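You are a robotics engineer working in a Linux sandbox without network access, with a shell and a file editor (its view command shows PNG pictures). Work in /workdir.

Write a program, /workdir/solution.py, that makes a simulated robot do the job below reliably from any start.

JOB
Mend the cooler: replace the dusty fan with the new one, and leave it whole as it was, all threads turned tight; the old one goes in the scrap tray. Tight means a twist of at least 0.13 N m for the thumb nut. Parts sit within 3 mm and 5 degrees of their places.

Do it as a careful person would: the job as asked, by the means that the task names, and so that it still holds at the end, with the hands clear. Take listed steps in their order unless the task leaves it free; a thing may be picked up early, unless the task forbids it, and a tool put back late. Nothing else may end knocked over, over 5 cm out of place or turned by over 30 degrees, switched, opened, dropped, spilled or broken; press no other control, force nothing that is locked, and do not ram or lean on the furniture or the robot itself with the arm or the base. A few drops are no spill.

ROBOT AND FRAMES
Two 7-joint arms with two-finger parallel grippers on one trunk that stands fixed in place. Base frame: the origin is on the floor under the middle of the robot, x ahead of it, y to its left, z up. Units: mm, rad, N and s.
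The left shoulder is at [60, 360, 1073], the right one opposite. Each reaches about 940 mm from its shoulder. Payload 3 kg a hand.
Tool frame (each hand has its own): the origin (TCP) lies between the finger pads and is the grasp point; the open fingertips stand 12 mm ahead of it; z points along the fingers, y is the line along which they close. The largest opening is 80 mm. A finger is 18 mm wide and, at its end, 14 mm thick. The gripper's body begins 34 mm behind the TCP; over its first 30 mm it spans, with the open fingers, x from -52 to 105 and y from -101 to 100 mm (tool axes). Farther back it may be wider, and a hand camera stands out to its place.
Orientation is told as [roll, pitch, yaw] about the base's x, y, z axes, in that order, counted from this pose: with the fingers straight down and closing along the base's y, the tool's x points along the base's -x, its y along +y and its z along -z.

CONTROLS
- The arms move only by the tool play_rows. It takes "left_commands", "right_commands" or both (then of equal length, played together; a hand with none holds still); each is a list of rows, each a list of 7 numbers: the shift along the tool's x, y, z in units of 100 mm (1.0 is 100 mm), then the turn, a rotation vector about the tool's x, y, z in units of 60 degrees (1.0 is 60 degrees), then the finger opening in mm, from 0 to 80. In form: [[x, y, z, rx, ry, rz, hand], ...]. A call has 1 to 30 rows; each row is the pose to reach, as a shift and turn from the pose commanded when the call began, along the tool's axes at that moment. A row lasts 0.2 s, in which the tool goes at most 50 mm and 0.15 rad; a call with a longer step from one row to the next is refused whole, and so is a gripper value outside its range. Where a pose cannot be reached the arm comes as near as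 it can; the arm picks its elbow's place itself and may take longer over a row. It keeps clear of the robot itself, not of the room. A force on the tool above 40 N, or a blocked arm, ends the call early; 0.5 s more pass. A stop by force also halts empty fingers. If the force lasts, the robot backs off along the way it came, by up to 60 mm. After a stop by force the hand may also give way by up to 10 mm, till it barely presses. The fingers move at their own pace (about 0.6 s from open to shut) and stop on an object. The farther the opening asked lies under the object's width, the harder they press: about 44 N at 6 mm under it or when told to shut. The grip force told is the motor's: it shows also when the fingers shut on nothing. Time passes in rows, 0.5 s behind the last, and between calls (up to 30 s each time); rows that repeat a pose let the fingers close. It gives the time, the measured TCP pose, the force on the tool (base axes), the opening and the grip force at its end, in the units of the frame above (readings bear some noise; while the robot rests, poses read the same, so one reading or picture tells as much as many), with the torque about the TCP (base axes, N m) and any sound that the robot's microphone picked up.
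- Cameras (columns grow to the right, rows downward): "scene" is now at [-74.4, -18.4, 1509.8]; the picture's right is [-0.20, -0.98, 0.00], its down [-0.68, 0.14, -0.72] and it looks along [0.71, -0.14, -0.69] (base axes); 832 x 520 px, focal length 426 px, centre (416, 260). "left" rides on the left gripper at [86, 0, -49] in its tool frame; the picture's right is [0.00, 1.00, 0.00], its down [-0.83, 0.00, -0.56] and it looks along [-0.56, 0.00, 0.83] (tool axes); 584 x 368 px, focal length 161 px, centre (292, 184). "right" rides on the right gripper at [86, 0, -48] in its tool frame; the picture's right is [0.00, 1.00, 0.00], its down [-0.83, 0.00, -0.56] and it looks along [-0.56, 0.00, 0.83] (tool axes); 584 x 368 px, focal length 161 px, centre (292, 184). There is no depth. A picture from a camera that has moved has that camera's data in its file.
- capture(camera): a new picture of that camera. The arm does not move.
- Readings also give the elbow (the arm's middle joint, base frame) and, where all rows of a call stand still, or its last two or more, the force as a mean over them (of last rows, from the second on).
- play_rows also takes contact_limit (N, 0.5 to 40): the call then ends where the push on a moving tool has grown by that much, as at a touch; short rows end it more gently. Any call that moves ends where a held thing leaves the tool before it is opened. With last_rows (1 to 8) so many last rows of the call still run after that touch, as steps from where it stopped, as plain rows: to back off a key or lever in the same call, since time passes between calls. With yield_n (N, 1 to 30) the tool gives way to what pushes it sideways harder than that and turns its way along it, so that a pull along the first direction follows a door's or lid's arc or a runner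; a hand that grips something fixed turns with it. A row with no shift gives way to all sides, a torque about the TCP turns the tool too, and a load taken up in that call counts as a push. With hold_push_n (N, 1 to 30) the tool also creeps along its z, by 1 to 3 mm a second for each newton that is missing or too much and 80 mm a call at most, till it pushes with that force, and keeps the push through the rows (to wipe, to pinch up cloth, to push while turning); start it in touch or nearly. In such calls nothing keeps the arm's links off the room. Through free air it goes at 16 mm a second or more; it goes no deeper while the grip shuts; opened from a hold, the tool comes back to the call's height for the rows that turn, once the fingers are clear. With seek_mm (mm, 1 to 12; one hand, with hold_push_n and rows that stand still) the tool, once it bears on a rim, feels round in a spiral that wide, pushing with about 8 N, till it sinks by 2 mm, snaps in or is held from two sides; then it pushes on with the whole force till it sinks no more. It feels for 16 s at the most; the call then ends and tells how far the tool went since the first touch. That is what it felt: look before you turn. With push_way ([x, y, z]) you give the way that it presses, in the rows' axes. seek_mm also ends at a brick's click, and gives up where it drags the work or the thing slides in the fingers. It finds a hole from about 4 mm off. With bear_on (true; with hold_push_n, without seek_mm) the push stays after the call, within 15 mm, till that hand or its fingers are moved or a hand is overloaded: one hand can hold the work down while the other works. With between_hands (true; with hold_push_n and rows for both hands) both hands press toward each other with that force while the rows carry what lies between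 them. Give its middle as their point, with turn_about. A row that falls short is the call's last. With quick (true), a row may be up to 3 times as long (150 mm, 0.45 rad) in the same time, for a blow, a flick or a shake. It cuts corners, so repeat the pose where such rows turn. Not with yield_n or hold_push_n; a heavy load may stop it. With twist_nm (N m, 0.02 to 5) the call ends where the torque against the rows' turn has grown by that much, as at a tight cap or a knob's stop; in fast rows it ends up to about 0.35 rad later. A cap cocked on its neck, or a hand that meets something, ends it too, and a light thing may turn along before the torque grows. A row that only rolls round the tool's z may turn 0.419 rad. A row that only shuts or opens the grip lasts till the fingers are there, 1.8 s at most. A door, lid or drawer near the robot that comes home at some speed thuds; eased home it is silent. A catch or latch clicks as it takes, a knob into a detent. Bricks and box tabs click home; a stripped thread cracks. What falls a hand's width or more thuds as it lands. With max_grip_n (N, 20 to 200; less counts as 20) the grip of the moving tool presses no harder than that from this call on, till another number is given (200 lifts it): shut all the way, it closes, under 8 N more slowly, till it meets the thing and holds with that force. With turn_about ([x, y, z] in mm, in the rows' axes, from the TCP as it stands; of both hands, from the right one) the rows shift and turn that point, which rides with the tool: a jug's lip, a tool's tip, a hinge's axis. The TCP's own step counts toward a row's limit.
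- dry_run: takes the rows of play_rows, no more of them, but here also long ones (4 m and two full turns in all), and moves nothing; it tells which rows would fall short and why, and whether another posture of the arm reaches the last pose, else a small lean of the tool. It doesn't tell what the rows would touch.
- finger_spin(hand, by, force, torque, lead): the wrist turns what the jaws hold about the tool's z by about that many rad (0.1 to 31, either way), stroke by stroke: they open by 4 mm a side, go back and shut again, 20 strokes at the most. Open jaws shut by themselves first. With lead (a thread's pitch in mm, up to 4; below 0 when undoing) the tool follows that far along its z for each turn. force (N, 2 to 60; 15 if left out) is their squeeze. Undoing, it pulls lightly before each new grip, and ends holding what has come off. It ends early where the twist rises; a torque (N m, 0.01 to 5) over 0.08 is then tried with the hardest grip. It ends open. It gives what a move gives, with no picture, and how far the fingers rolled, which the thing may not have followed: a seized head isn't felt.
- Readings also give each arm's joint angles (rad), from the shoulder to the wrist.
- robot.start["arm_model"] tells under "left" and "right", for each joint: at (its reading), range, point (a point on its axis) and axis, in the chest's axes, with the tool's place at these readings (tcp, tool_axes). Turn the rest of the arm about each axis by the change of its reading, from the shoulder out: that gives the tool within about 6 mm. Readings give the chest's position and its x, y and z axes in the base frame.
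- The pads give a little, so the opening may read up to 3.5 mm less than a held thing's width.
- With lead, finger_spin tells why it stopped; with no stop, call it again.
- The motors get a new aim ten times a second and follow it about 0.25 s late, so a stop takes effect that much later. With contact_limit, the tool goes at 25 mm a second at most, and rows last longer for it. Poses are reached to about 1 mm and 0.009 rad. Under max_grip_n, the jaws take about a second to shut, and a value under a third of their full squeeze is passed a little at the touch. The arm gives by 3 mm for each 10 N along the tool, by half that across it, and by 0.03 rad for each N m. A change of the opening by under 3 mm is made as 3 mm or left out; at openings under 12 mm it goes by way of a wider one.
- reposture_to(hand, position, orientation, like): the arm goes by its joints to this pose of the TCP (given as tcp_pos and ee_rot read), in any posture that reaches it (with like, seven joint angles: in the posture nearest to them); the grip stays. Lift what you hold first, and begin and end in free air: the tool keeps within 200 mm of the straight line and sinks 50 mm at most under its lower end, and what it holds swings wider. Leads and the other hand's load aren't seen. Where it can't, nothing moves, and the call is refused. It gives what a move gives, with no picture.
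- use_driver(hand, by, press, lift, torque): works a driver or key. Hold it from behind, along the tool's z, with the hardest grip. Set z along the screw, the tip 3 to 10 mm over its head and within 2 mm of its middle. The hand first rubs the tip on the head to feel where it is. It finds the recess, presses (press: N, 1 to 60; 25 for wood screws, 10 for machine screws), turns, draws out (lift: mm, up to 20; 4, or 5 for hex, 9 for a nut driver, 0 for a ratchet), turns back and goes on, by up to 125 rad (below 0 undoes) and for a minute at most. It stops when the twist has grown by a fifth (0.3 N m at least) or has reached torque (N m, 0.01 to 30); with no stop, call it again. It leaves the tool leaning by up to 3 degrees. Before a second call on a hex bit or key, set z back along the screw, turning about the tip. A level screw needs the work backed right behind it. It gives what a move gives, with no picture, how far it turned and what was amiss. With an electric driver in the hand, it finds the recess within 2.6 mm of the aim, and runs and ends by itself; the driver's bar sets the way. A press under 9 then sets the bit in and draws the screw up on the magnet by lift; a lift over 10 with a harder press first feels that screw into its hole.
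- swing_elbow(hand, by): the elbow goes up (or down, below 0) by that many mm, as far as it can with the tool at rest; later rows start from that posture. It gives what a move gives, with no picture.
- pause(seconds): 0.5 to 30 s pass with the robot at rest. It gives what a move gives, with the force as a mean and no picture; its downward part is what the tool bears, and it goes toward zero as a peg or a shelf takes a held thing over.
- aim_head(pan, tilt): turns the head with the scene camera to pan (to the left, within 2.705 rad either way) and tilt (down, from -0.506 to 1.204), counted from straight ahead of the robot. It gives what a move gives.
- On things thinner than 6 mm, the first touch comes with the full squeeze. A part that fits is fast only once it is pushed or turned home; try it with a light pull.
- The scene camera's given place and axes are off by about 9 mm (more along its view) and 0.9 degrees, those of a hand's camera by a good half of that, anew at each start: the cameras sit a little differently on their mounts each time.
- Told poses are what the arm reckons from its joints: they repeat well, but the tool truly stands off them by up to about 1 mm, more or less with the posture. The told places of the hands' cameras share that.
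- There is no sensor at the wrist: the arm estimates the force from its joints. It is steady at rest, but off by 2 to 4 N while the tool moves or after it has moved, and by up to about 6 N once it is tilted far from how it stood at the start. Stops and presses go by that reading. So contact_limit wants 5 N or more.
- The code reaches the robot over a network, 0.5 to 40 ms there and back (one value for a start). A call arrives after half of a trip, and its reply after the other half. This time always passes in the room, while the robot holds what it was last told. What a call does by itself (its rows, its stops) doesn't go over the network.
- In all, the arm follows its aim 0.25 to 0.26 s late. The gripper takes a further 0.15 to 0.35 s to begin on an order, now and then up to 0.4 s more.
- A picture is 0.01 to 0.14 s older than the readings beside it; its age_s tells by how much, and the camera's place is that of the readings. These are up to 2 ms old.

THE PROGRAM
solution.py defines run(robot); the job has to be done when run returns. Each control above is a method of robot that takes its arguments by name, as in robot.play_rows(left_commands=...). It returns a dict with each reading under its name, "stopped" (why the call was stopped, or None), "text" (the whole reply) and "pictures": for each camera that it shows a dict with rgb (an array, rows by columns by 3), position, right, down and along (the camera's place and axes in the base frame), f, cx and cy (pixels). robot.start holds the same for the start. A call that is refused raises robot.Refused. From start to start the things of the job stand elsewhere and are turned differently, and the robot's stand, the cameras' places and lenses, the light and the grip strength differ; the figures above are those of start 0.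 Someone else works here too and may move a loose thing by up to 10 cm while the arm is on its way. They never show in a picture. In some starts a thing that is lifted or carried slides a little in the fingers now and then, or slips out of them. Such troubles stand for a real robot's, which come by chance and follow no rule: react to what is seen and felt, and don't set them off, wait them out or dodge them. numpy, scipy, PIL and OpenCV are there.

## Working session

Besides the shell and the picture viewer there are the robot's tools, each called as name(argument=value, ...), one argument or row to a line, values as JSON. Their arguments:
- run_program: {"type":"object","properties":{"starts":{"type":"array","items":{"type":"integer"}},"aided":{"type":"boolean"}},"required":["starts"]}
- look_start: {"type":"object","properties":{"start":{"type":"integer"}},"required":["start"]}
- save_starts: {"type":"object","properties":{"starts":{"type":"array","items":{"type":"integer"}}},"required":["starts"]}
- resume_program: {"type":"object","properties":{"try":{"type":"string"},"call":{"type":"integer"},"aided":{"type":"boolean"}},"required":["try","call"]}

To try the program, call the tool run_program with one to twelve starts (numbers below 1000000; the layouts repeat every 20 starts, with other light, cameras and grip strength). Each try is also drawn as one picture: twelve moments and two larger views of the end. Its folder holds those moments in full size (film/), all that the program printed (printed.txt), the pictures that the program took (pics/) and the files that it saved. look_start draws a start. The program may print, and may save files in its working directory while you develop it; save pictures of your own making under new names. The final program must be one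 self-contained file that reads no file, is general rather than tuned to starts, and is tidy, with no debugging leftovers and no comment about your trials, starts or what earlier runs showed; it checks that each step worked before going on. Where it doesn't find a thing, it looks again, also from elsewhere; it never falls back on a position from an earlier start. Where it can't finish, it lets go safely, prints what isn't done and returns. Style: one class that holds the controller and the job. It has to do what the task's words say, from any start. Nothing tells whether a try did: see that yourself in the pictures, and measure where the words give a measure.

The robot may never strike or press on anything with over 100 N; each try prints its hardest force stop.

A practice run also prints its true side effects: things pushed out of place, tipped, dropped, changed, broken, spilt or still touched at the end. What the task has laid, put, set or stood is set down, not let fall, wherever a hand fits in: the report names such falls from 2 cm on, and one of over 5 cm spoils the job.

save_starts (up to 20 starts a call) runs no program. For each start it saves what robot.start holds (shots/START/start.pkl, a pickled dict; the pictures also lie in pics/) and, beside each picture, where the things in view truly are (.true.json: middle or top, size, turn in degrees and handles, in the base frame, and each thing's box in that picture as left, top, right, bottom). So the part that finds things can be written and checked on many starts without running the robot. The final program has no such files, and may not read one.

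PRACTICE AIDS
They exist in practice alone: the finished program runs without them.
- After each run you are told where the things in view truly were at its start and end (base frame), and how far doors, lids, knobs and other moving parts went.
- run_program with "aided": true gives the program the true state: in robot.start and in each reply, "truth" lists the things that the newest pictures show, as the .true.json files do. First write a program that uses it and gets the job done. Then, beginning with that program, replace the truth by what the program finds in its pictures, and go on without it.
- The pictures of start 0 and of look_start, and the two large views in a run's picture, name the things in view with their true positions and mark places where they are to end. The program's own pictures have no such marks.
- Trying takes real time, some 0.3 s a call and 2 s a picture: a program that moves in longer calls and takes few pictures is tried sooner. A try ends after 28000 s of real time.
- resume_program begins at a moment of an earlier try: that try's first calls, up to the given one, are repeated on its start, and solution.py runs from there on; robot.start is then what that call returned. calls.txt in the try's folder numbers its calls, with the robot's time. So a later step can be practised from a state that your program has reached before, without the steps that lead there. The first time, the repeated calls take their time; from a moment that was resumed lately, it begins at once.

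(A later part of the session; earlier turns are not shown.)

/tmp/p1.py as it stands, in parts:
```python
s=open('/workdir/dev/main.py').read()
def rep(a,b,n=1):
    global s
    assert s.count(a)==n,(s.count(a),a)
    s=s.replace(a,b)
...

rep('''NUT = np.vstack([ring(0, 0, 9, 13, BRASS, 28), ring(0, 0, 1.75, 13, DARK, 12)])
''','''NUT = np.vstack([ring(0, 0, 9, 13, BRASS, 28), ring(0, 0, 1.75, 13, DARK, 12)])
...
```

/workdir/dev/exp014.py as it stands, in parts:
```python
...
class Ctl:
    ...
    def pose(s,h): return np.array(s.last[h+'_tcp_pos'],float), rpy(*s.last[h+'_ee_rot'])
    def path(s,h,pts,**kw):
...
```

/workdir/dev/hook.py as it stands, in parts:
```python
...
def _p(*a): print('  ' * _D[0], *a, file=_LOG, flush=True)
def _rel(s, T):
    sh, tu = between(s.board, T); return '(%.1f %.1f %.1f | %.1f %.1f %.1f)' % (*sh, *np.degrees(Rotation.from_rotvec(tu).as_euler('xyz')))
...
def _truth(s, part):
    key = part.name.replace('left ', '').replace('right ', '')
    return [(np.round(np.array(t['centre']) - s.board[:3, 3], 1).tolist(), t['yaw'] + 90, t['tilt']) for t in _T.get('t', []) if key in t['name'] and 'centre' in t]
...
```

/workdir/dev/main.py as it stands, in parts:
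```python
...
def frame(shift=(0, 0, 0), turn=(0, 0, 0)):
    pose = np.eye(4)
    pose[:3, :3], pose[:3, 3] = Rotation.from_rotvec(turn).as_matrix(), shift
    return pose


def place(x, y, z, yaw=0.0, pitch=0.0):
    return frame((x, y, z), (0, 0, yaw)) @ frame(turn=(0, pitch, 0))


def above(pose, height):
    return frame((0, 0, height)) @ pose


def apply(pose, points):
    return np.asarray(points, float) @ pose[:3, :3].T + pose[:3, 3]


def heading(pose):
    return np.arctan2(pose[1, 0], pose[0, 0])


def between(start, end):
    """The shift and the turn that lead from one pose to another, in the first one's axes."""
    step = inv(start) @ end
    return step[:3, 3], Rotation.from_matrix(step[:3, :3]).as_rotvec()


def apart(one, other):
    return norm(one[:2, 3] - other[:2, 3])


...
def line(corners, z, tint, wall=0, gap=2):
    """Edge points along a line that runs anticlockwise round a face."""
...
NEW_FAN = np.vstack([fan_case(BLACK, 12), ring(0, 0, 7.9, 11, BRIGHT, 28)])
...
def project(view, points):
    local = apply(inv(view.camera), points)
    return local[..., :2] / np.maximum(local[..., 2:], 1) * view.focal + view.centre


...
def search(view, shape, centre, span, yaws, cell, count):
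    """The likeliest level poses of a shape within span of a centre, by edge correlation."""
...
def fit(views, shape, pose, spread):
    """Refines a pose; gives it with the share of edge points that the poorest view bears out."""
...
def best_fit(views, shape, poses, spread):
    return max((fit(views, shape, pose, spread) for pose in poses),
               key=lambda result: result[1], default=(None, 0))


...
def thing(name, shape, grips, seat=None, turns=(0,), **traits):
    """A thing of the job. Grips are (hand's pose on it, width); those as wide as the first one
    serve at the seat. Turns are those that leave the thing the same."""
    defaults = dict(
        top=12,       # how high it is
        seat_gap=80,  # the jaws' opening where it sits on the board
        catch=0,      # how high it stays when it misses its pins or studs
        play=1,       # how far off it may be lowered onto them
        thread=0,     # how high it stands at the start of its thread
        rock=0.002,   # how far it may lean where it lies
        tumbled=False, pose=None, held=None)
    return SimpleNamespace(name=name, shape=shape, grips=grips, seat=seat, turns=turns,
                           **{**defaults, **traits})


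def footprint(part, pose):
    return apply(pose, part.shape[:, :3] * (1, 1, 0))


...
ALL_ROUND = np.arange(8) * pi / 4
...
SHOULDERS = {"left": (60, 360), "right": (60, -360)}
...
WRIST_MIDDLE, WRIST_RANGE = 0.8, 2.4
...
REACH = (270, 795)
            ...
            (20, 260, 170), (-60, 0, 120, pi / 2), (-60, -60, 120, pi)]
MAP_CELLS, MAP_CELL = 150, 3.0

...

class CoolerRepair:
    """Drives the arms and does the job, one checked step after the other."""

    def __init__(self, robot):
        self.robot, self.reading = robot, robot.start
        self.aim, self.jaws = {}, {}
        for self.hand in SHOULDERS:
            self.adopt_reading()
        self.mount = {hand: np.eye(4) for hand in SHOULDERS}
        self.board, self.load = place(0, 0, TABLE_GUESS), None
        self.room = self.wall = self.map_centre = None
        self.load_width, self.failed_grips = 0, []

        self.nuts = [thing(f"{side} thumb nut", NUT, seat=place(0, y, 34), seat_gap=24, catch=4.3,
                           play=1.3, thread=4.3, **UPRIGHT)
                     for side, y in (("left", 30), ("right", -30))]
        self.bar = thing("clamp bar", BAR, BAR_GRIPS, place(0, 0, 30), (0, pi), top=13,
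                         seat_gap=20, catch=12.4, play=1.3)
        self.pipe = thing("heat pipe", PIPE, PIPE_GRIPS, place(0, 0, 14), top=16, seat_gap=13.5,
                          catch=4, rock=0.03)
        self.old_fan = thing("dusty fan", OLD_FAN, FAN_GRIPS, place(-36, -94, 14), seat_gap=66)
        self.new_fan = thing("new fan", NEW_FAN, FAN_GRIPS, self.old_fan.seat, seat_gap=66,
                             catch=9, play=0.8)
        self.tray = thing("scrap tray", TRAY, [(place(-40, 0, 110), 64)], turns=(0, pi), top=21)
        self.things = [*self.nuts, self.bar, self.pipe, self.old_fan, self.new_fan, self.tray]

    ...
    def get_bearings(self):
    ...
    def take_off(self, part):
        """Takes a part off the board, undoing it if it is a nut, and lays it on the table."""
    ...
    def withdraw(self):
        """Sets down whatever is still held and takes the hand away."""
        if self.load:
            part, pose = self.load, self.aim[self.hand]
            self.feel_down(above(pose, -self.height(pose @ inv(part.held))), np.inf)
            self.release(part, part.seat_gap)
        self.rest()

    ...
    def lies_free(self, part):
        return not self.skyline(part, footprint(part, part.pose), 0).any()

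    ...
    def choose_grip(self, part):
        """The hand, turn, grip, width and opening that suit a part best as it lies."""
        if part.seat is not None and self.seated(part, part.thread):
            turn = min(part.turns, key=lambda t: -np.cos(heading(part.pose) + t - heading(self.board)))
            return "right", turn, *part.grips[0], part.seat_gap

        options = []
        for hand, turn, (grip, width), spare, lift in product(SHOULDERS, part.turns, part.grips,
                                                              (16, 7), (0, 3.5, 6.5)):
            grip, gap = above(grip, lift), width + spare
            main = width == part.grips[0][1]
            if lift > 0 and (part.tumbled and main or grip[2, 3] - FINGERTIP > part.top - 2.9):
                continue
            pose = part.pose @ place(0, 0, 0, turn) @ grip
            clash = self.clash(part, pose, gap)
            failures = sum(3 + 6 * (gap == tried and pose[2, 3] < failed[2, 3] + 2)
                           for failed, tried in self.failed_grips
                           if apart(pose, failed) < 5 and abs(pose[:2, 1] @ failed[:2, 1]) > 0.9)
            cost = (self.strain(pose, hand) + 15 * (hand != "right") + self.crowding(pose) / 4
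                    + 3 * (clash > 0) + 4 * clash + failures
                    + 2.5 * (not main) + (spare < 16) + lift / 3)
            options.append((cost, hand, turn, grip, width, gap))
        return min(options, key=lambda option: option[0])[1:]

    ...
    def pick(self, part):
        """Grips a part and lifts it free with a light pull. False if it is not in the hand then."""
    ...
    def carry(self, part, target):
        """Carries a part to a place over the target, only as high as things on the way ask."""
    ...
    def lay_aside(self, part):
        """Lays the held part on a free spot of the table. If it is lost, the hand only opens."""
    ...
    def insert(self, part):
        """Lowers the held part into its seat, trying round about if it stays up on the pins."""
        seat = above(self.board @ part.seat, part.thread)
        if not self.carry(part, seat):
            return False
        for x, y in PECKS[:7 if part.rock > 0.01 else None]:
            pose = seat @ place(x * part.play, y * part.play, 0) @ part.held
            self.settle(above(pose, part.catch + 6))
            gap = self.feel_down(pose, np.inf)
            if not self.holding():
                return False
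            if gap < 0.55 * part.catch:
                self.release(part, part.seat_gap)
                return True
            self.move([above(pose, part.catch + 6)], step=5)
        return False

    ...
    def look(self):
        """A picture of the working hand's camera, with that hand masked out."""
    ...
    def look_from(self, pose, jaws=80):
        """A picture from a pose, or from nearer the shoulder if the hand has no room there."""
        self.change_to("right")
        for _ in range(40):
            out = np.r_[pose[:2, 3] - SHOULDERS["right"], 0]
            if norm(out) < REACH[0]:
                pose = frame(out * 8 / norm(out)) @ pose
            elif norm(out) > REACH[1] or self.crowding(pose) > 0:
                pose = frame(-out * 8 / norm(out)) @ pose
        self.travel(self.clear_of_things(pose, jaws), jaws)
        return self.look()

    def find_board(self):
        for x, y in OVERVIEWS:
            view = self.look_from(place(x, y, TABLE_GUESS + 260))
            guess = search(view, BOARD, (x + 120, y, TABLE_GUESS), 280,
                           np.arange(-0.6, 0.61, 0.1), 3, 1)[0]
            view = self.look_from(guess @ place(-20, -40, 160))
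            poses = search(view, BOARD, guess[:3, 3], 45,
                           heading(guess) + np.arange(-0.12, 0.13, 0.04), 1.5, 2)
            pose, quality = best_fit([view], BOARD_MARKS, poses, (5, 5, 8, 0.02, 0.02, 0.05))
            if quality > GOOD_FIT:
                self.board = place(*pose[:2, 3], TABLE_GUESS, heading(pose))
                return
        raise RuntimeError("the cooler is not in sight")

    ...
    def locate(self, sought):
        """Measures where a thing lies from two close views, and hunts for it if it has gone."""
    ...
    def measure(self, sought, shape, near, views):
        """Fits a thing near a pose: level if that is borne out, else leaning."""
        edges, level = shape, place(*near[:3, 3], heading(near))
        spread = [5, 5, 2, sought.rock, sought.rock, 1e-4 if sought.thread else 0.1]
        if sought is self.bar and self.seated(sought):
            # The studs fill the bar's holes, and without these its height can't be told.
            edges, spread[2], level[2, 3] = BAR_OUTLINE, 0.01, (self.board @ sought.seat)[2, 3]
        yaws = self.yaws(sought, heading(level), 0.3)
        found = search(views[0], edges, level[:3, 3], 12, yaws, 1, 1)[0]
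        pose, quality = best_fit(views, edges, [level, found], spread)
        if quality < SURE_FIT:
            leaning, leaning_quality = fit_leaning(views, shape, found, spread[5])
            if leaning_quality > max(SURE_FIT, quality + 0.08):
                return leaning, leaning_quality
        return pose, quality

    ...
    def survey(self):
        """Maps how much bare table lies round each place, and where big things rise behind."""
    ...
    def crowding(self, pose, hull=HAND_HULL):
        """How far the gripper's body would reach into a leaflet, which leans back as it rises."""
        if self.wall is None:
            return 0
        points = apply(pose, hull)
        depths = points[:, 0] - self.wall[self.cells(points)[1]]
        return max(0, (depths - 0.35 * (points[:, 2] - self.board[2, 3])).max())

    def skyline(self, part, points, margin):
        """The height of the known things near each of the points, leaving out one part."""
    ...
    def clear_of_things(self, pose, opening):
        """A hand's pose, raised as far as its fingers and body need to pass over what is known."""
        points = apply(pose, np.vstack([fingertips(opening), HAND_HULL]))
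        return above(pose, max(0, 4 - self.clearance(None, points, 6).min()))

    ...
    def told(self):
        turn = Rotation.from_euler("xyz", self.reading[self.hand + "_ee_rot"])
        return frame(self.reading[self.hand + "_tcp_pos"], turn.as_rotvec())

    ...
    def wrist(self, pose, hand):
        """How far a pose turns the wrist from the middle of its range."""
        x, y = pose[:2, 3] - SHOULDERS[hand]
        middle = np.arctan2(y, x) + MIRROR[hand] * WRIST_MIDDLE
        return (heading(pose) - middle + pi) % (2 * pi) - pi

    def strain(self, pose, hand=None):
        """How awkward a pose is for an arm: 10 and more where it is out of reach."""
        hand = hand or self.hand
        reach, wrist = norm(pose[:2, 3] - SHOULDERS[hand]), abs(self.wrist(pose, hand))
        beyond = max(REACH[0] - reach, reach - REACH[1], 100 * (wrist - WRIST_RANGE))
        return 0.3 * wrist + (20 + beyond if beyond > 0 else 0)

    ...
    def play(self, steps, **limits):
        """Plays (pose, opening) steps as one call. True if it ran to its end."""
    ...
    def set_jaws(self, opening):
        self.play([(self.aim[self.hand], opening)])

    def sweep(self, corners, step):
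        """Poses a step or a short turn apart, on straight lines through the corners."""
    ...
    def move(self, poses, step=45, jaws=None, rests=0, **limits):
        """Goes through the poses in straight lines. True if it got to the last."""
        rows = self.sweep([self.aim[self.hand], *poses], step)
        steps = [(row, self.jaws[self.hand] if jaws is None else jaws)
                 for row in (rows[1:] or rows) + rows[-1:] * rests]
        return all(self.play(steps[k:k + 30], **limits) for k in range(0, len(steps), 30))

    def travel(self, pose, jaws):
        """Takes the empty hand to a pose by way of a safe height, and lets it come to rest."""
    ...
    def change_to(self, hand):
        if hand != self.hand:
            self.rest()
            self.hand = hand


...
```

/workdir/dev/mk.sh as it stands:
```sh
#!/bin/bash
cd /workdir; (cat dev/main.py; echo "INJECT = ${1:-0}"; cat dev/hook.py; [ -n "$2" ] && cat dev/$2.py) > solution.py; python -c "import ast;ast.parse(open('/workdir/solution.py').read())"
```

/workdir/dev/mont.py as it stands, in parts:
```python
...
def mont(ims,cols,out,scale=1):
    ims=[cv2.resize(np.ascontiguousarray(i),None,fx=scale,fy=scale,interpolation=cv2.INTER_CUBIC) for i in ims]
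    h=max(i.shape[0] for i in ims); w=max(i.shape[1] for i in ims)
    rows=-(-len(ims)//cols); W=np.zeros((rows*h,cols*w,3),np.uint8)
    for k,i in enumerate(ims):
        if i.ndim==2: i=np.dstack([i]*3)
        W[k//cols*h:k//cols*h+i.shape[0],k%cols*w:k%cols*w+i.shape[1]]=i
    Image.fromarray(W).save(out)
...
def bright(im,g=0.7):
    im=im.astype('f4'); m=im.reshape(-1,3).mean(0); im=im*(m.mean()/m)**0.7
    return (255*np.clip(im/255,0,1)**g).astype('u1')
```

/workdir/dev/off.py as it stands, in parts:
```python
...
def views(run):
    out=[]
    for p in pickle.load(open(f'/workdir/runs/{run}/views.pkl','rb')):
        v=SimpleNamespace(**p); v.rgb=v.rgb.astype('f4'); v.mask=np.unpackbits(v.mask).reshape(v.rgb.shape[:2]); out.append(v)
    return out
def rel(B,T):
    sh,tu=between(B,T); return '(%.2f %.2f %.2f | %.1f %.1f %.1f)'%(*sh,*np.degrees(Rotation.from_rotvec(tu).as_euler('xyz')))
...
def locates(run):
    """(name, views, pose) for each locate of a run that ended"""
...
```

View /workdir/v/p17.png

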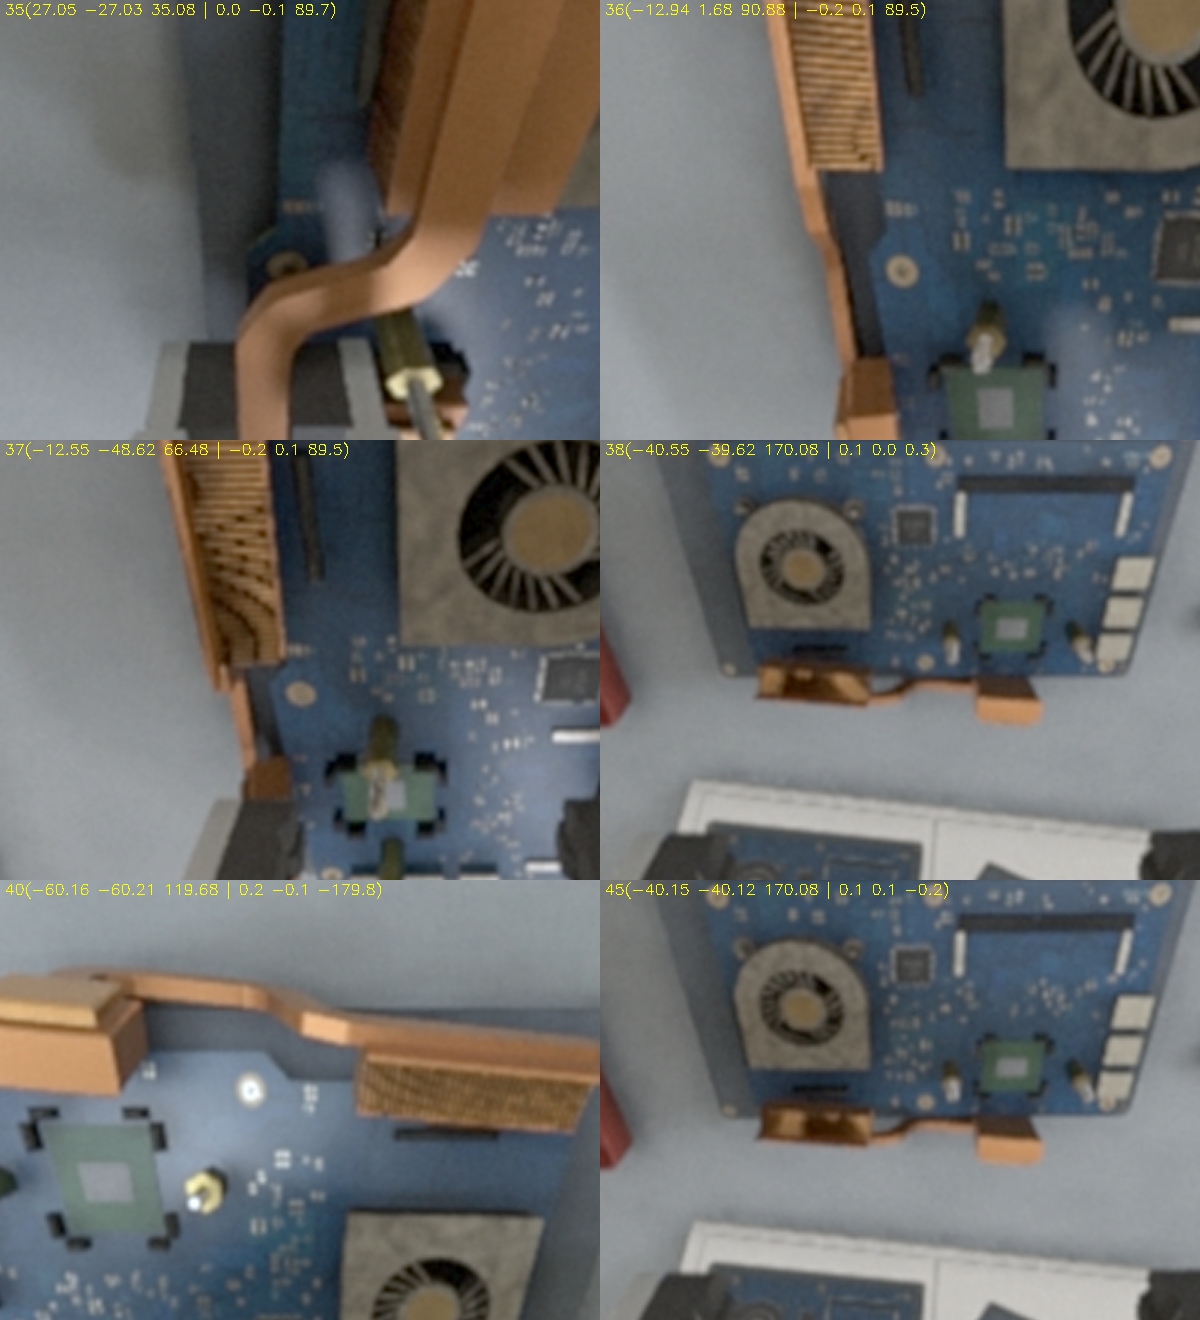

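```bash
cd /workdir && python - <<'EOF'
import glob,re
n=0
for f in sorted(glob.glob('runs/0*/log.txt')):
    L=[l.strip() for l in open(f)]
    run=f.split('/')[1]
    inj=any('DROP' in l for l in L)
    n+=1
    ctx=''
    for i,l in enumerate(L):
        m=re.match(r'> (set_down|insert|pick) (.*?) (\(|t=)',l)
        if m: ctx=m[1]+' '+m[2]
        if 'left the tool' in l:
            nxt=next((x for x in L[i:] if x.startswith(('< locate','< hunt'))),'')
            print(run,'INJ' if inj else '',ctx,re.search(r'call \d+ stopped( in row \d+)?',l)[0],nxt.replace('np.float64','')[:170])
print(n)
EOF
```

```text
017_start3  insert clamp bar call 253 stopped in row 6 < hunt  ('(-109.1 -94.4 0.1 | -0.1 -0.0 0.0)', [([-109.0, -93.6, 5.3], 0.0, 0)])
020_start19 INJ insert new fan call 394 stopped in row 19 < locate  ('(-28.7 -83.9 13.7 | -0.1 0.1 3.7)', [([-28.9, -84.1, 19.2], 4.0, 0)])
021_start27  insert heat pipe call 298 stopped in row 3 < locate  ('(-171.5 -75.6 -1.9 | -1.2 -1.1 3.2)', [])
021_start27  set_down right thumb nut call 496 stopped in row 5 < locate  ('(-169.7 -70.2 -0.0 | 0.1 0.0 0.0)', [])
021_start27  insert left thumb nut call 580 stopped in row 4 < hunt  ('(1.0 98.5 -0.1 | -0.0 -0.0 0.0)', [])
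021_start31  set_down right thumb nut call 115 stopped in row 10 < hunt  ('(-83.9 -29.3 14.0 | -0.0 -0.0 -0.0)', [])
021_start31  set_down heat pipe call 194 stopped in row 17 < locate  ('(-151.6 -83.1 -1.8 | -1.1 -0.5 -0.6)', [])
021_start34  set_down clamp bar call 142 stopped in row 6 < hunt  ('(-30.1 -4.9 14.2 | 0.0 -0.1 21.5)', [])
028_start17  set_down heat pipe call 170 stopped in row 6 < hunt  ('(61.2 -15.6 -0.0 | -0.1 0.1 -17.0)', [([31.3, -55.2, 20.5], -4.0, 74)])
028_start39  set_down heat pipe call 179 stopped in row 17 < locate  ('(-121.3 161.3 -1.5 | -1.0 -0.4 -0.2)', [([-112.5, 108.1, 8.4], 0.0, 1)])
028_start39  insert new fan call 387 stopped in row 26 < hunt  ('(4.8 -1.9 -0.0 | -0.0 -0.0 -95.0)', [([-26.5, -40.9, 34.4], 10.0, 30)])
53
```

```bash
cd /workdir && grep -A14 "hunt new fan" runs/028_start19/log.txt | head -16 | cut -c1-150; awk '/put_on new fan/{on=1} on' runs/028_start19/log.txt | head -32 | cut -c1-150; cat > /tmp/v2.py <<'EOF'
import sys; sys.path.insert(0,'/workdir/dev')
from off import *
for run in ('028_start19','028_start39'):
    for l in locates(run):
        if l.name=='new fan':
            out=[]
            for k in range(4):
                p,q=fit(l.views,NEW_FAN,place(*l.pose[:2,3],l.B[2,3],heading(l.pose)+k*pi/2),[5,5,2,.002,.002,.1]); out.append('%.0f:%.2f'%(np.degrees(heading(p)),q))
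            print(run,l.ids,l.x,out)
EOF
python /tmp/v2.py
```

```text
 > hunt new fan view t=52
   fit [10] (158.4 188.8 0.0 | -0.0 -0.1 -159.2) q 0.81 
   fit [10] (14.6 -16.4 -0.0 | -0.0 -0.0 159.7) q 0.37 
   fit [10] (13.0 52.5 -0.0 | 0.0 -0.0 116.2) q 0.43 
   fit [10] (144.0 179.8 13.9 | -0.1 -0.2 -156.4) q 0.67 
   fit [10] (5.5 -15.0 14.0 | -0.0 -0.0 163.4) q 0.39 
   fit [10] (6.0 50.2 14.0 | 0.0 -0.0 147.7) q 0.42 
   fit [10] (131.6 172.5 25.9 | -0.0 -0.2 -151.6) q 0.60 
   fit [10] (3.3 -31.6 26.0 | 0.0 -0.0 104.9) q 0.33 
   fit [10] (0.4 -8.0 26.0 | 0.0 0.1 -29.4) q 0.33 
 < hunt  ('(158.4 188.8 0.0 | -0.0 -0.1 -159.2)', [([157.1, 187.9, 5.3], 114.0, 0)])
 > take_off left thumb nut t=52
   > locate left thumb nut t=55
     fit [12, 13] (-0.1 29.9 34.3 | 0.0 0.0 0.0) q 0.90 
     fit [12, 13] (-0.1 29.9 34.3 | 0.0 0.0 0.0) q 0.90 
--
 > put_on new fan t=447
   > locate new fan t=450
     swing (-33, -246.1) -> (-1, -219.0) None tcp moved [ 0.7 -0.6 -1.4] dt 1.0
     fit [51, 52] (157.0 187.7 1.0 | -0.3 -1.0 -158.4) q 0.60 
     fit [51, 52] (157.0 187.7 0.9 | -0.3 -0.9 -158.4) q 0.60 
     fit [51, 52] (154.0 186.3 2.5 | -0.4 -3.2 -156.4) q 0.76 
     fit [51, 52] (154.0 186.3 2.5 | -0.4 -3.2 -156.4) q 0.74 
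     fit [51, 52] (154.1 186.3 2.4 | -0.4 -3.2 -156.5) q 0.74 
     fit [51, 52] (154.1 186.3 2.5 | -0.4 -3.2 -156.4) q 0.76 
     fit [51, 52] (153.4 185.9 2.8 | -0.2 -3.6 -155.7) q 0.73 
     fit [51, 52] (154.1 186.3 2.5 | -0.4 -3.2 -156.5) q 0.74 
   < locate  ('(154.0 186.3 2.5 | -0.4 -3.2 -156.4)', [([157.1, 187.9, 5.3], 114.0, 0)])
   > pick new fan t=456
     > reach_for new fan -0.00 t=456
       !! route back 40 depth 25 (64.2 128.6 70.0 | 0.0 0.0 20.8) (147.5 183.3 70.0 | 0.4 3.2 23.6)
     < reach_for True ('right', '(147.3 183.8 17.6 | -0.1 3.0 23.7)')
   < pick False 
   > locate new fan t=468
     !! route back 0 depth 25 (147.5 183.3 70.0 | -0.0 3.2 23.6) (186.4 199.4 72.5 | 0.0 0.0 23.5)
     !! route back 120 depth 0 (186.5 199.3 72.6 | -0.0 0.0 23.5) (60.6 126.4 70.0 | 0.0 0.0 23.5)
     fit [53, 54] (162.7 193.4 3.4 | 0.0 0.0 -157.7) q 0.04 
     fit [53, 54] (145.7 177.2 2.7 | -0.0 -0.0 -157.0) q 0.00 
     fit [53, 54] (121.0 175.0 25.8 | 7.8 -6.1 -162.5) q 0.00 
     fit [53, 54] (125.6 178.7 21.3 | 2.0 -10.6 -158.9) q 0.00 
     fit [53, 54] (141.6 181.8 13.3 | -12.1 -21.1 -146.9) q 0.00 
     fit [53, 54] (131.6 188.0 17.1 | -4.0 -23.5 -168.6) q 0.00 
     fit [53, 54] (133.2 181.1 18.4 | 9.2 2.4 -158.3) q 0.00 
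     fit [53, 54] (134.7 183.5 19.6 | 0.8 9.6 -154.9) q 0.00 
     > hunt new fan view [0] t=475
       fit [53] (229.2 182.8 -0.0 | -0.1 -0.3 179.2) q 0.53 
       fit [53] (230.2 184.2 0.1 | -0.1 -0.2 -177.5) q 0.44 
       fit [53] (209.1 183.4 0.1 | 0.1 0.0 3.1) q 0.34 
028_start19 [51, 52] [154.0, 186.3, 2.5, -0.4, -3.2, -156.4] ['-158:0.61', '-69:0.61', '30:0.61', '114:0.98']
028_start39 [52, 53] [155.7, 186.6, 1.5, -2.2, -4.1, -154.4] ['-155:0.57', '-66:0.64', '30:0.53', '114:0.86']
028_start39 [54, 55] [155.2, 184.8, 2.2, -1.7, -4.3, -153.1] ['-155:0.56', '-64:0.60', '31:0.53', '116:0.88']
028_start39 [56, 57] [161.2, 186.6, -1.1, 0.0, -0.4, -159.0] ['-159:0.62', '-62:0.52', '46:0.52', '116:0.87']
028_start39 [58, 59] [155.0, 183.6, 2.6, -1.5, -4.3, -152.6] ['-156:0.56', '-68:0.54', '32:0.51', '116:0.88']
028_start39 [60, 61] [152.2, 181.3, 2.0, -1.3, -4.0, -151.3] ['-153:0.58', '-64:0.59', '34:0.50', '118:0.87']
028_start39 [62, 63] [154.4, 182.2, 0.7, 1.5, -5.1, -154.3] ['-158:0.46', '-60:0.37', '48:0.49', '118:0.86']
028_start39 [64, 65] [152.6, 181.5, 2.1, -1.7, -4.4, -151.1] ['-153:0.57', '-63:0.59', '34:0.52', '118:0.86']
028_start39 [66, 67] [155.7, 182.7, 0.4, 1.6, -4.7, -154.1] ['-157:0.48', '-59:0.33', '49:0.52', '118:0.87']
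028_start39 [70, 71] [156.6, 183.3, -0.5, 0.5, 0.5, 118.1] ['118:0.92', '-157:0.42', '-58:0.52', '33:0.43']
028_start39 [85, 86] [-32.2, -41.9, 22.5, 3.1, -13.1, -3.5] ['-14:0.18', '88:0.18', '174:0.22', '-100:0.23']
```

```bash
cd /workdir && awk '/put_on new fan/{on=1} on' runs/028_start19/log.txt | sed -n '40,56p' | cut -c1-150; cat > /tmp/v1.py <<'EOF'
import sys; sys.path.insert(0,'/workdir/dev')
from off import *
V=views('028_start19')
ims=[]
for n in (51,53,54,55,56,57):
    v=V[n]; im=bright(v.rgb.astype('u1')); im=(im*(.7+.3*v.mask[...,None])).astype('u1')
    cv2.putText(im,str(n)+rel(v.board,v.told),(4,14),0,.5,(255,255,0),1); ims.append(im)
mont(ims,2,'/workdir/v/p19.png')
EOF
python /tmp/v1.py
```

```text
       fit [55] (30.7 432.5 0.1 | 0.2 -0.0 2.1) q 0.44 
       fit [55] (32.7 414.1 0.0 | -0.0 0.0 -177.4) q 0.28 
       fit [55] (209.8 187.9 13.8 | 0.3 -0.1 87.5) q 0.52 
       fit [55] (-12.6 62.4 14.0 | 0.0 -0.0 74.7) q 0.30 
       fit [55] (209.4 186.6 13.9 | 0.2 -0.1 96.2) q 0.56 
       fit [55] (192.6 194.5 25.9 | -0.1 -0.2 168.9) q 0.40 
       fit [55] (3.1 69.2 25.9 | -0.1 -0.0 -173.0) q 0.41 
       fit [55] (-16.1 69.0 25.9 | 0.2 0.0 -6.8) q 0.42 
     < hunt  ('(229.6 182.6 -0.1 | 0.2 -0.1 94.1)', [([228.1, 182.9, 5.3], 94.0, 0)])
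     !! route back 20 depth 0 (83.3 81.7 70.0 | 0.0 0.0 -0.0) (98.4 112.9 70.0 | 0.0 0.0 -0.0)
     fit [56, 57] (229.2 183.3 0.4 | 0.2 -0.1 94.7) q 0.31 
     fit [56, 57] (229.2 183.3 0.4 | 0.2 -0.1 94.7) q 0.31 
     fit [56, 57] (242.0 185.7 -9.1 | -14.7 3.6 82.1) q 0.20 
     fit [56, 57] (228.0 183.0 1.0 | 0.7 -0.9 97.0) q 0.29 
     fit [56, 57] (237.7 184.0 -6.2 | 17.6 17.1 96.2) q 0.22 
     fit [56, 57] (236.2 184.1 -7.2 | -9.3 11.2 99.3) q 0.22 
     fit [56, 57] (228.0 183.1 0.9 | 0.7 -0.9 97.1) q 0.29 
```

View /workdir/v/p19.png

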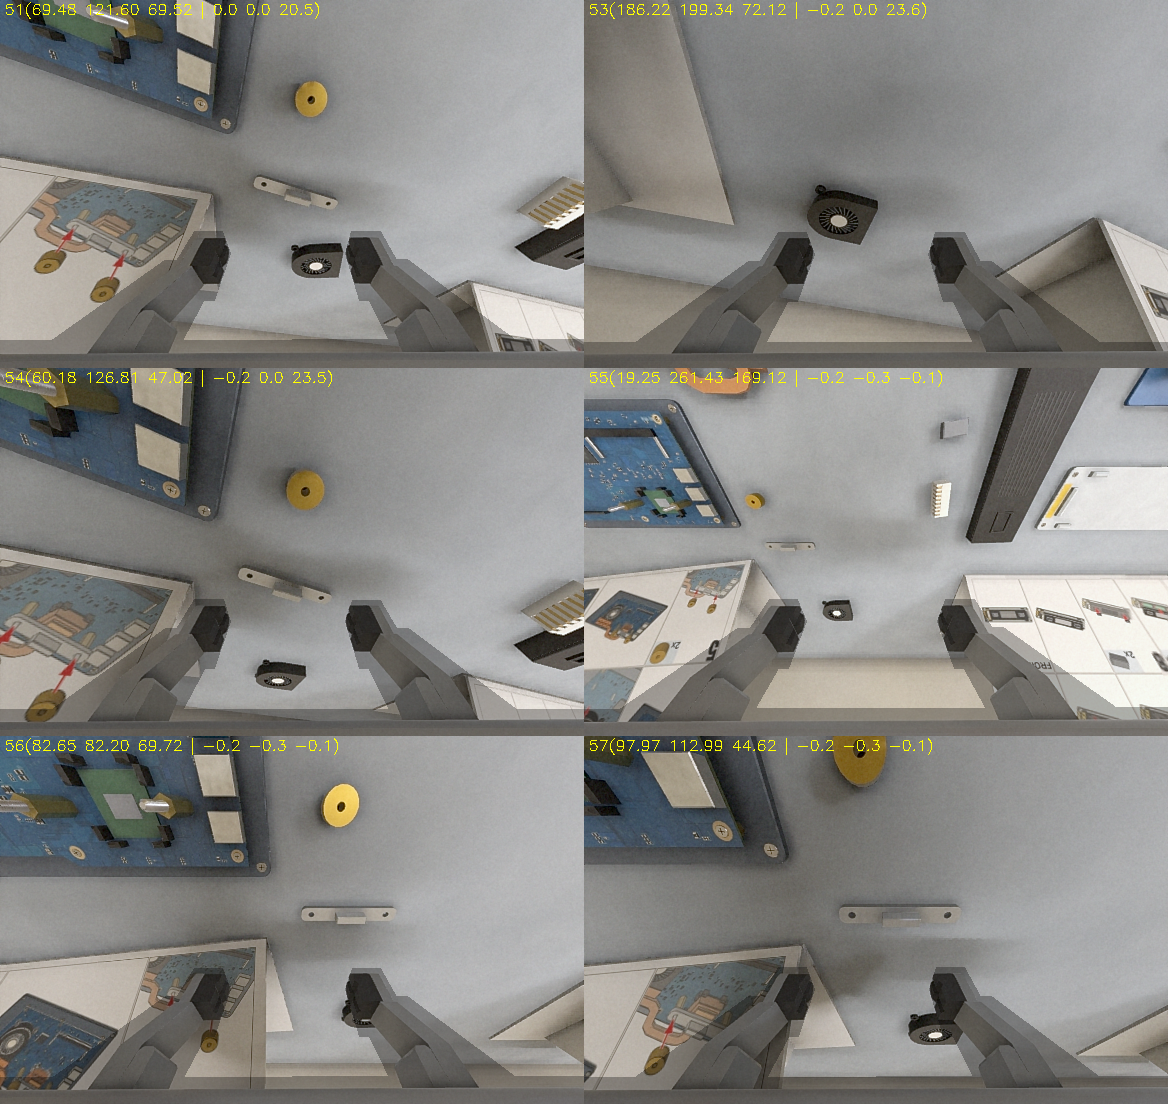

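```bash
cd /workdir && for f in runs/028_*/log.txt runs/021_*/log.txt; do awk -v f=$f '/put_on heat/{on=1} /put_on clamp/{on=0} on && /< (check_hold|feel_down|locate)/{print f, $0}' $f; done | sed 's/runs.//; s/.log.txt//; s/  */ /g' | grep -E "feel_down|start0" | cut -c1-150
```

```text
028_start0 < locate ('(-139.6 -199.4 -1.5 | -0.7 -0.4 -0.7)', [([-132.0, -252.3, 7.6], 0.0, 1)])
028_start0 < check_hold True (8.4, 44.0, '(-139.9 -199.3 -1.3 | -0.6 -0.1 -0.7)')
028_start0 < feel_down -2.24 ('(28.6 -25.7 32.7 | -0.3 -0.4 89.6)', [0.0, 0.0, 2.2], 8.6)
028_start0 < locate ('(-0.4 -0.3 15.0 | 0.2 1.7 -0.1)', [([8.0, -53.3, 21.6], 0.0, 0)])
028_start12 < feel_down -0.25 ('(27.4 -26.3 34.6 | 0.1 -0.1 90.3)', [-2.1, 0.9, -1.2], 8.6)
028_start16 < feel_down -0.63 ('(27.2 -26.6 34.8 | 0.4 -0.3 90.1)', [0.5, -0.1, 1.4], 8.5)
028_start18 < feel_down -0.46 ('(26.5 -25.8 34.5 | 0.4 -0.1 89.8)', [-1.4, -0.5, -1.0], 8.4)
028_start2 < feel_down -0.70 ('(26.7 -25.1 34.6 | 0.1 0.1 89.9)', [-0.4, 1.4, -2.2], 8.6)
028_start3 < feel_down -0.30 ('(27.3 -25.4 34.5 | -0.1 -0.2 90.0)', [-0.9, -0.8, 0.8], 8.4)
028_start6 < feel_down -0.45 ('(27.4 -25.3 34.4 | -0.1 -0.4 90.2)', [-1.1, -2.2, 1.5], 8.6)
028_start8 < feel_down -0.28 ('(27.3 -25.3 34.9 | -0.1 -0.2 90.2)', [0.6, -1.0, 1.0], 8.4)
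028_start9 < feel_down -0.43 ('(27.4 -25.8 34.5 | 0.2 -0.3 90.1)', [0.0, -0.2, -2.1], 8.4)
021_start20 < feel_down -0.64 ('(27.3 -26.4 34.6 | -0.0 -0.2 90.1)', [1.1, 0.5, 1.3], 8.4)
021_start22 < feel_down -0.66 ('(27.1 -25.8 34.8 | 0.1 -0.2 89.7)', [-1.9, -0.6, -1.4], 8.3)
021_start24 < feel_down -0.34 ('(27.0 -26.2 34.5 | -0.0 -0.1 90.1)', [2.3, -0.2, 1.3], 8.6)
021_start25 < feel_down -0.08 ('(27.4 -26.1 34.7 | 0.0 -0.3 90.1)', [0.2, 0.4, 1.0], 8.4)
021_start27 < feel_down -0.05 ('(27.2 -25.5 35.2 | -0.1 -0.2 89.7)', [0.3, 0.1, -0.7], 8.4)
021_start29 < feel_down -0.62 ('(26.9 -25.9 34.3 | 0.4 0.0 90.0)', [-0.9, 0.5, 1.9], 8.3)
021_start30 < feel_down -0.72 ('(27.1 -26.6 34.6 | 0.3 -0.2 90.0)', [-0.4, 0.1, 0.7], 8.1)
021_start31 < feel_down -0.29 ('(27.8 -26.3 35.0 | -0.0 -0.2 90.0)', [0.6, 1.1, 2.5], 8.6)
021_start32 < feel_down -0.18 ('(27.1 -25.1 34.4 | -0.2 -0.1 90.1)', [1.0, -0.3, 0.9], 8.4)
021_start34 < feel_down -0.20 ('(27.6 -26.5 35.0 | 0.2 -0.3 89.9)', [-0.7, -1.1, 1.4], 8.2)
021_start35 < feel_down 0.33 ('(27.2 -25.5 35.2 | 0.3 0.1 90.1)', [1.2, -0.8, 1.2], 8.4)
021_start39 < feel_down 0.65 ('(27.4 -26.2 35.4 | -0.2 -0.2 89.8)', [-1.0, 0.2, -1.2], 8.5)
```

```bash
cd /workdir && cp dev/main.py dev/main_028.py && cat > /tmp/p4.py <<'EOF'
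exec(open('/tmp/p1.py').read().split("rep('''NUT =")[0])
between('''        """A picture from a pose, or from nearer''','''    def find_board''','''        """A picture from a pose, or from the nearest one where the hand has room."""
        self.change_to("right")
        poses = (frame((*step, 0)) @ pose for step in SIDESTEPS)
        free = next((other for other in poses if self.strain(other) < 10
                     and self.crowding(other) == 0), None)
        if free is None:
            raise RuntimeError("the hand has no room to look")
        jaws = jaws if apart(free, pose) == 0 else 80
        self.travel(self.clear_of_things(free, jaws), jaws)
        return self.look()

''')
rep('''MAP_CELLS, MAP_CELL =''','''SIDESTEPS = sorted(product(range(-300, 301, 10), repeat=2), key=norm)
MAP_CELLS, MAP_CELL =''')
rep('''+ self.crowding(pose) / 4''','''+ self.crowding(pose)''')
rep('''            if gap < 0.55 * part.catch:
''','''            if gap < 0.55 * part.catch:
                if gap < -1.2:
                    self.move([above(pose, -0.5)])
''')
rep('''        pose, quality = best_fit(views, edges, [level, found], spread)
''','''        turns = ALL_ROUND[::2] if sought in (self.old_fan, self.new_fan) else [0]
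        pose, quality = best_fit(
            views, edges, [level] + [found @ place(0, 0, 0, turn) for turn in turns], spread)
''')
open('/workdir/dev/main.py','w').write(s)
EOF
python /tmp/p4.py; grep -n "def measure" -A22 dev/main.py; cat /tmp/a7.py | head -30
```

```text
809:    def measure(self, sought, shape, near, views):
810-        """Fits a thing near a pose: level if that is borne out, else leaning."""
811-        edges, level = shape, place(*near[:3, 3], heading(near))
812-        spread = [5, 5, 2, sought.rock, sought.rock, 1e-4 if sought.thread else 0.1]
813-        if sought is self.bar and self.seated(sought):
814-            # The studs fill the bar's holes, and without these its height can't be told.
815-            edges, spread[2], level[2, 3] = BAR_OUTLINE, 0.01, (self.board @ sought.seat)[2, 3]
816-        yaws = self.yaws(sought, heading(level), 0.3)
817-        found = search(views[0], edges, level[:3, 3], 12, yaws, 1, 1)[0]
818-        turns = ALL_ROUND[::2] if sought in (self.old_fan, self.new_fan) else [0]
819-        pose, quality = best_fit(
820-            views, edges, [level] + [found @ place(0, 0, 0, turn) for turn in turns], spread)
821-        if quality < SURE_FIT:
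822-            leaning, leaning_quality = fit_leaning(views, shape, found, spread[5])
823-            if leaning_quality > max(SURE_FIT, quality + 0.08):
824-                return leaning, leaning_quality
825-        return pose, quality
826-
827-    def examine_nut(self, nut, pose, quality, views):
828-        """Unless a nut clearly stands upright, looks from overhead too and tells how it lies."""
829-        fits, twin = [(pose, quality, UPRIGHT)], self.twin(nut).pose
830-        on_stud = apart(pose, self.board @ nut.seat) < 3
831-        if quality < (GOOD_FIT if on_stud else 0.85) or apart(pose, twin) < 8:
import sys; sys.path.insert(0,'/workdir/dev')
from off import *
import re
# replay examine_nut on recorded triples
for run in sys.argv[1:]:
    V=views(run); log=open(f'/workdir/runs/{run}/log.txt').read()
    for m in re.finditer(r'fit \[(\d+), (\d+)\] \((\S+) (\S+) (\S+)[^\n]*lying',log):
        o,a=int(m[1]),int(m[2]); c=CoolerRepair(Fake()); c.board=V[o].board; c.hand='right'; c.aim['right']=V[a].told; c.look_from=lambda *k:V[o]
        n=c.nuts[0]; n.pose=V[o].poses['left thumb nut']; c.nuts[1].pose=c.board@c.nuts[1].seat
        p,q=c.examine_nut(n,n.pose,0,[V[a],V[a+1]])
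        t=min((t for t in V[o].truth if 'nut' in t['name'] and 'centre' in t),key=lambda t:norm(t['centre'][:2]-p[:2,3]))
        print(o,'up' if not n.tumbled else 'lying' if n.grips is LYING['grips'] else 'leaning' if len(n.turns)==1 else 'upended','%.2f'%q,'tilt',t['tilt'],'err %.0f'%norm(t['centre'][:2]-p[:2,3]),end='; ')
    print()
```

```bash
cd /workdir && cat > /tmp/p5.py <<'EOF'
exec(open('/tmp/p1.py').read().split("rep('''NUT =")[0])
rep('''        turns = ALL_ROUND[::2] if sought in (self.old_fan, self.new_fan) else [0]
        pose, quality = best_fit(
            views, edges, [level] + [found @ place(0, 0, 0, turn) for turn in turns], spread)
''','''        starts = [level] + [found @ place(0, 0, 0, turn) for turn in sought.likenesses]
        pose, quality = best_fit(views, edges, starts, spread)
''')
rep('''        rock=0.002,   # how far it may lean where it lies
''','''        rock=0.002,   # how far it may lean where it lies
        likenesses=(0,),  # the turns in which it looks much the same from afar
''')
rep('''place(-36, -94, 14), seat_gap=66)''','''place(-36, -94, 14), seat_gap=66,
                             likenesses=ALL_ROUND[::2])''')
rep('''catch=9, play=0.8)''','''catch=9, play=0.8, likenesses=ALL_ROUND[::2])''')
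rep('''        free = next((other for other in poses if self.strain(other) < 10
                     and self.crowding(other) == 0), None)
''','''        free = next((other for other in poses
                     if overreach(other, "right") <= 0 and self.crowding(other) == 0), None)
''')
rep('''        reach, wrist = norm(pose[:2, 3] - SHOULDERS[hand]), abs(self.wrist(pose, hand))
        beyond = max(REACH[0] - reach, reach - REACH[1], 100 * (wrist - WRIST_RANGE))
''','''        wrist = abs(self.wrist(pose, hand))
        beyond = max(overreach(pose, hand), 100 * (wrist - WRIST_RANGE))
''')
rep('''class CoolerRepair:''','''def overreach(pose, hand):
    reach = norm(pose[:2, 3] - SHOULDERS[hand])
    return max(REACH[0] - reach, reach - REACH[1])


class CoolerRepair:''')
open('/workdir/dev/main.py','w').write(s)
EOF
python /tmp/p5.py; cat > /tmp/v1.py <<'EOF'
import sys; sys.path.insert(0,'/workdir/dev')
from off import *
V=views('028_start17')
BL=[((-15.2,-15.2,2.5),(15.2,15.2,12)),((-13.4,-121.3,0),(9.4,-66.7,13)),((22.3,-42,13),(31.5,-8,16)),((-3,-121,13),(6.6,-65,16))]
def draw(v,pose,c,z=4.2,blocks=BL):
    c=project(v,c); M=np.array([[z,0,300-z*c[0]],[0,z,200-z*c[1]]])
    im=cv2.warpAffine(bright(v.rgb.astype('u1')),M,(600,400),flags=cv2.INTER_CUBIC)
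    for lo,hi in blocks:
        P=np.array(list(product(*zip(lo,hi)))); uv=project(v,apply(pose,P))@M[:,:2].T+M[:,2]
        for i in range(8):
            for b in (1,2,4):
                if not i&b: cv2.line(im,tuple(uv[i].round().astype(int).tolist()),tuple(uv[i|b].round().astype(int).tolist()),(0,255,0),1)
    return im
if __name__=='__main__':
    B=V[40].board; T=place(671,-133,761,np.radians(-4),np.radians(74))@place(-8.3,53.2,-8)
    ims=[draw(V[n],T,apply(T,(0,-53,8)),z) for n,z in ((36,2.4),(38,5),(40,2.4))]
    ims.append(draw(V[34],B@place(0.4,-0.2,14.2),apply(B,(0,-35,25)),2))
    mont(ims,2,'/workdir/v/p17.png')
EOF
python /tmp/v1.py
```

```text
(no output)
```

View /workdir/v/p17.png

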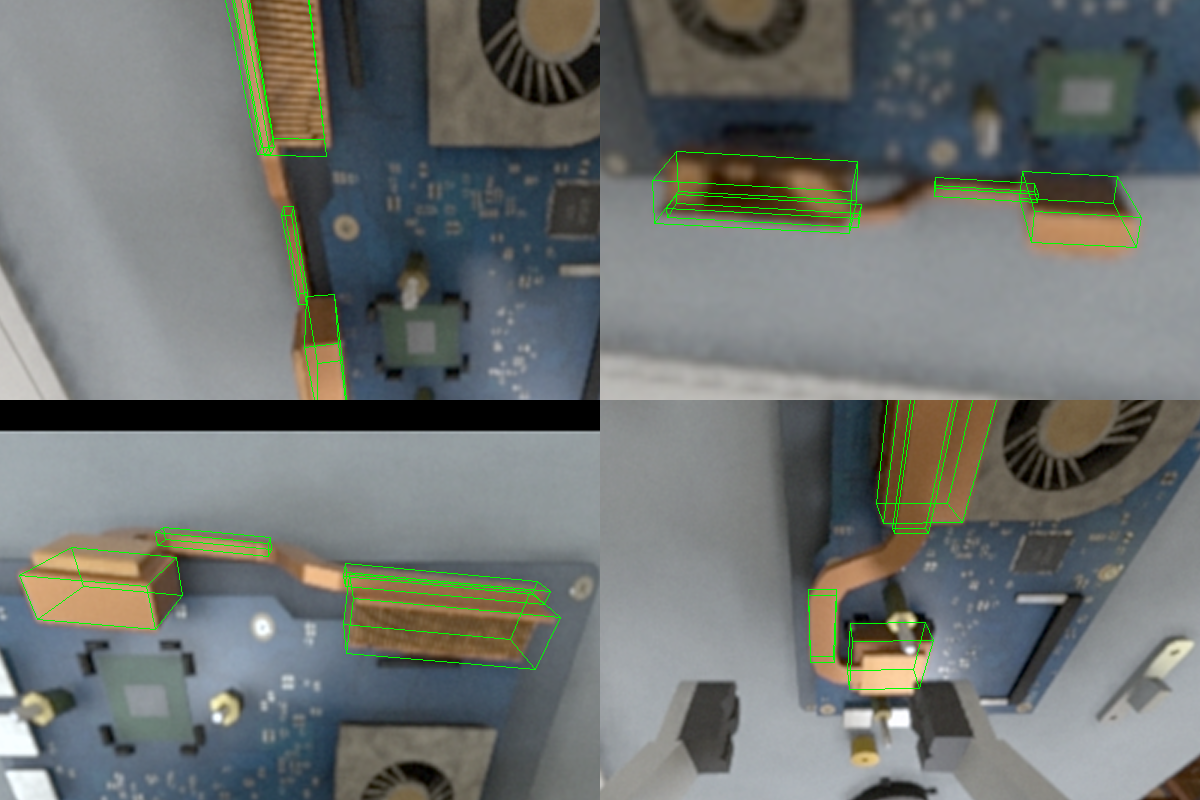

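```bash
cd /workdir && cat > dev/test_drop.py <<'EOF'

def drop_over_board(c, part, target):
    """carry along the real path and open the jaws somewhere over the board"""
    move = c.move
    def cut(poses, step=45, **k):
        del c.move
        rows = c.sweep([c.aim[c.hand], *poses], step)[1:]
        over = [i for i, p in enumerate(rows) if i > 0 and c.skyline(part, footprint(part, p @ inv(part.held)), 0).mean() > 7]
        n = int(_RNG.choice(over)) if over else len(rows) // 2
        steps = [(p, 0 if i < n - 1 else c.load_width + 6) for i, p in enumerate(rows[:n + 2])]
        for k in range(0, len(steps), 30): c.play(steps[k:k + 30])
        c.set_jaws(c.load_width + 6)
        c.reading[c.hand + '_width'] = -9; c.aim[c.hand] = c.told()
        _p('!! DROP', part.name, _rel(c, rows[n] @ inv(part.held))); return False
    c.move = cut
    c.carry(part, target)

def series(c, part, n):
    for k in range(n):
        c.survey()
        for _ in range(6):
            c.locate(part)
            if c.pick(part):
                if part.tumbled: c.lay_aside(part)
                else: break
        else: raise RuntimeError('no pick')
        free = c.lies_free(part)
        drop_over_board(c, part, c.board @ part.seat if free else c.board @ place(-170, -40, 0))
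        c.look_from(c.board @ place(-20, -40, 150)); t = _truth(c, part); _p('!! LANDED', part.name, t)
        if t and t[0][2] > 25:
            x, y, _ = t[0][0]
            for yaw in (0, pi / 2, pi):
                _p('   extra', c.look_from(c.board @ place(x, y, 0, yaw) @ place(30, 0, 100)).n)

def TEST(c):
    c.get_bearings()
    for nut in c.nuts: c.take_off(nut)
    for part, n in ((c.bar, 4), (c.pipe, 4), (c.old_fan, 3)):
        try:
            series(c, part, n); c.take_off(part)
        except RuntimeError as e: _p('!! FAIL', e); c.load = None
    c.withdraw()
EOF
dev/mk.sh 0 test_drop
```

```text
(no output)
```

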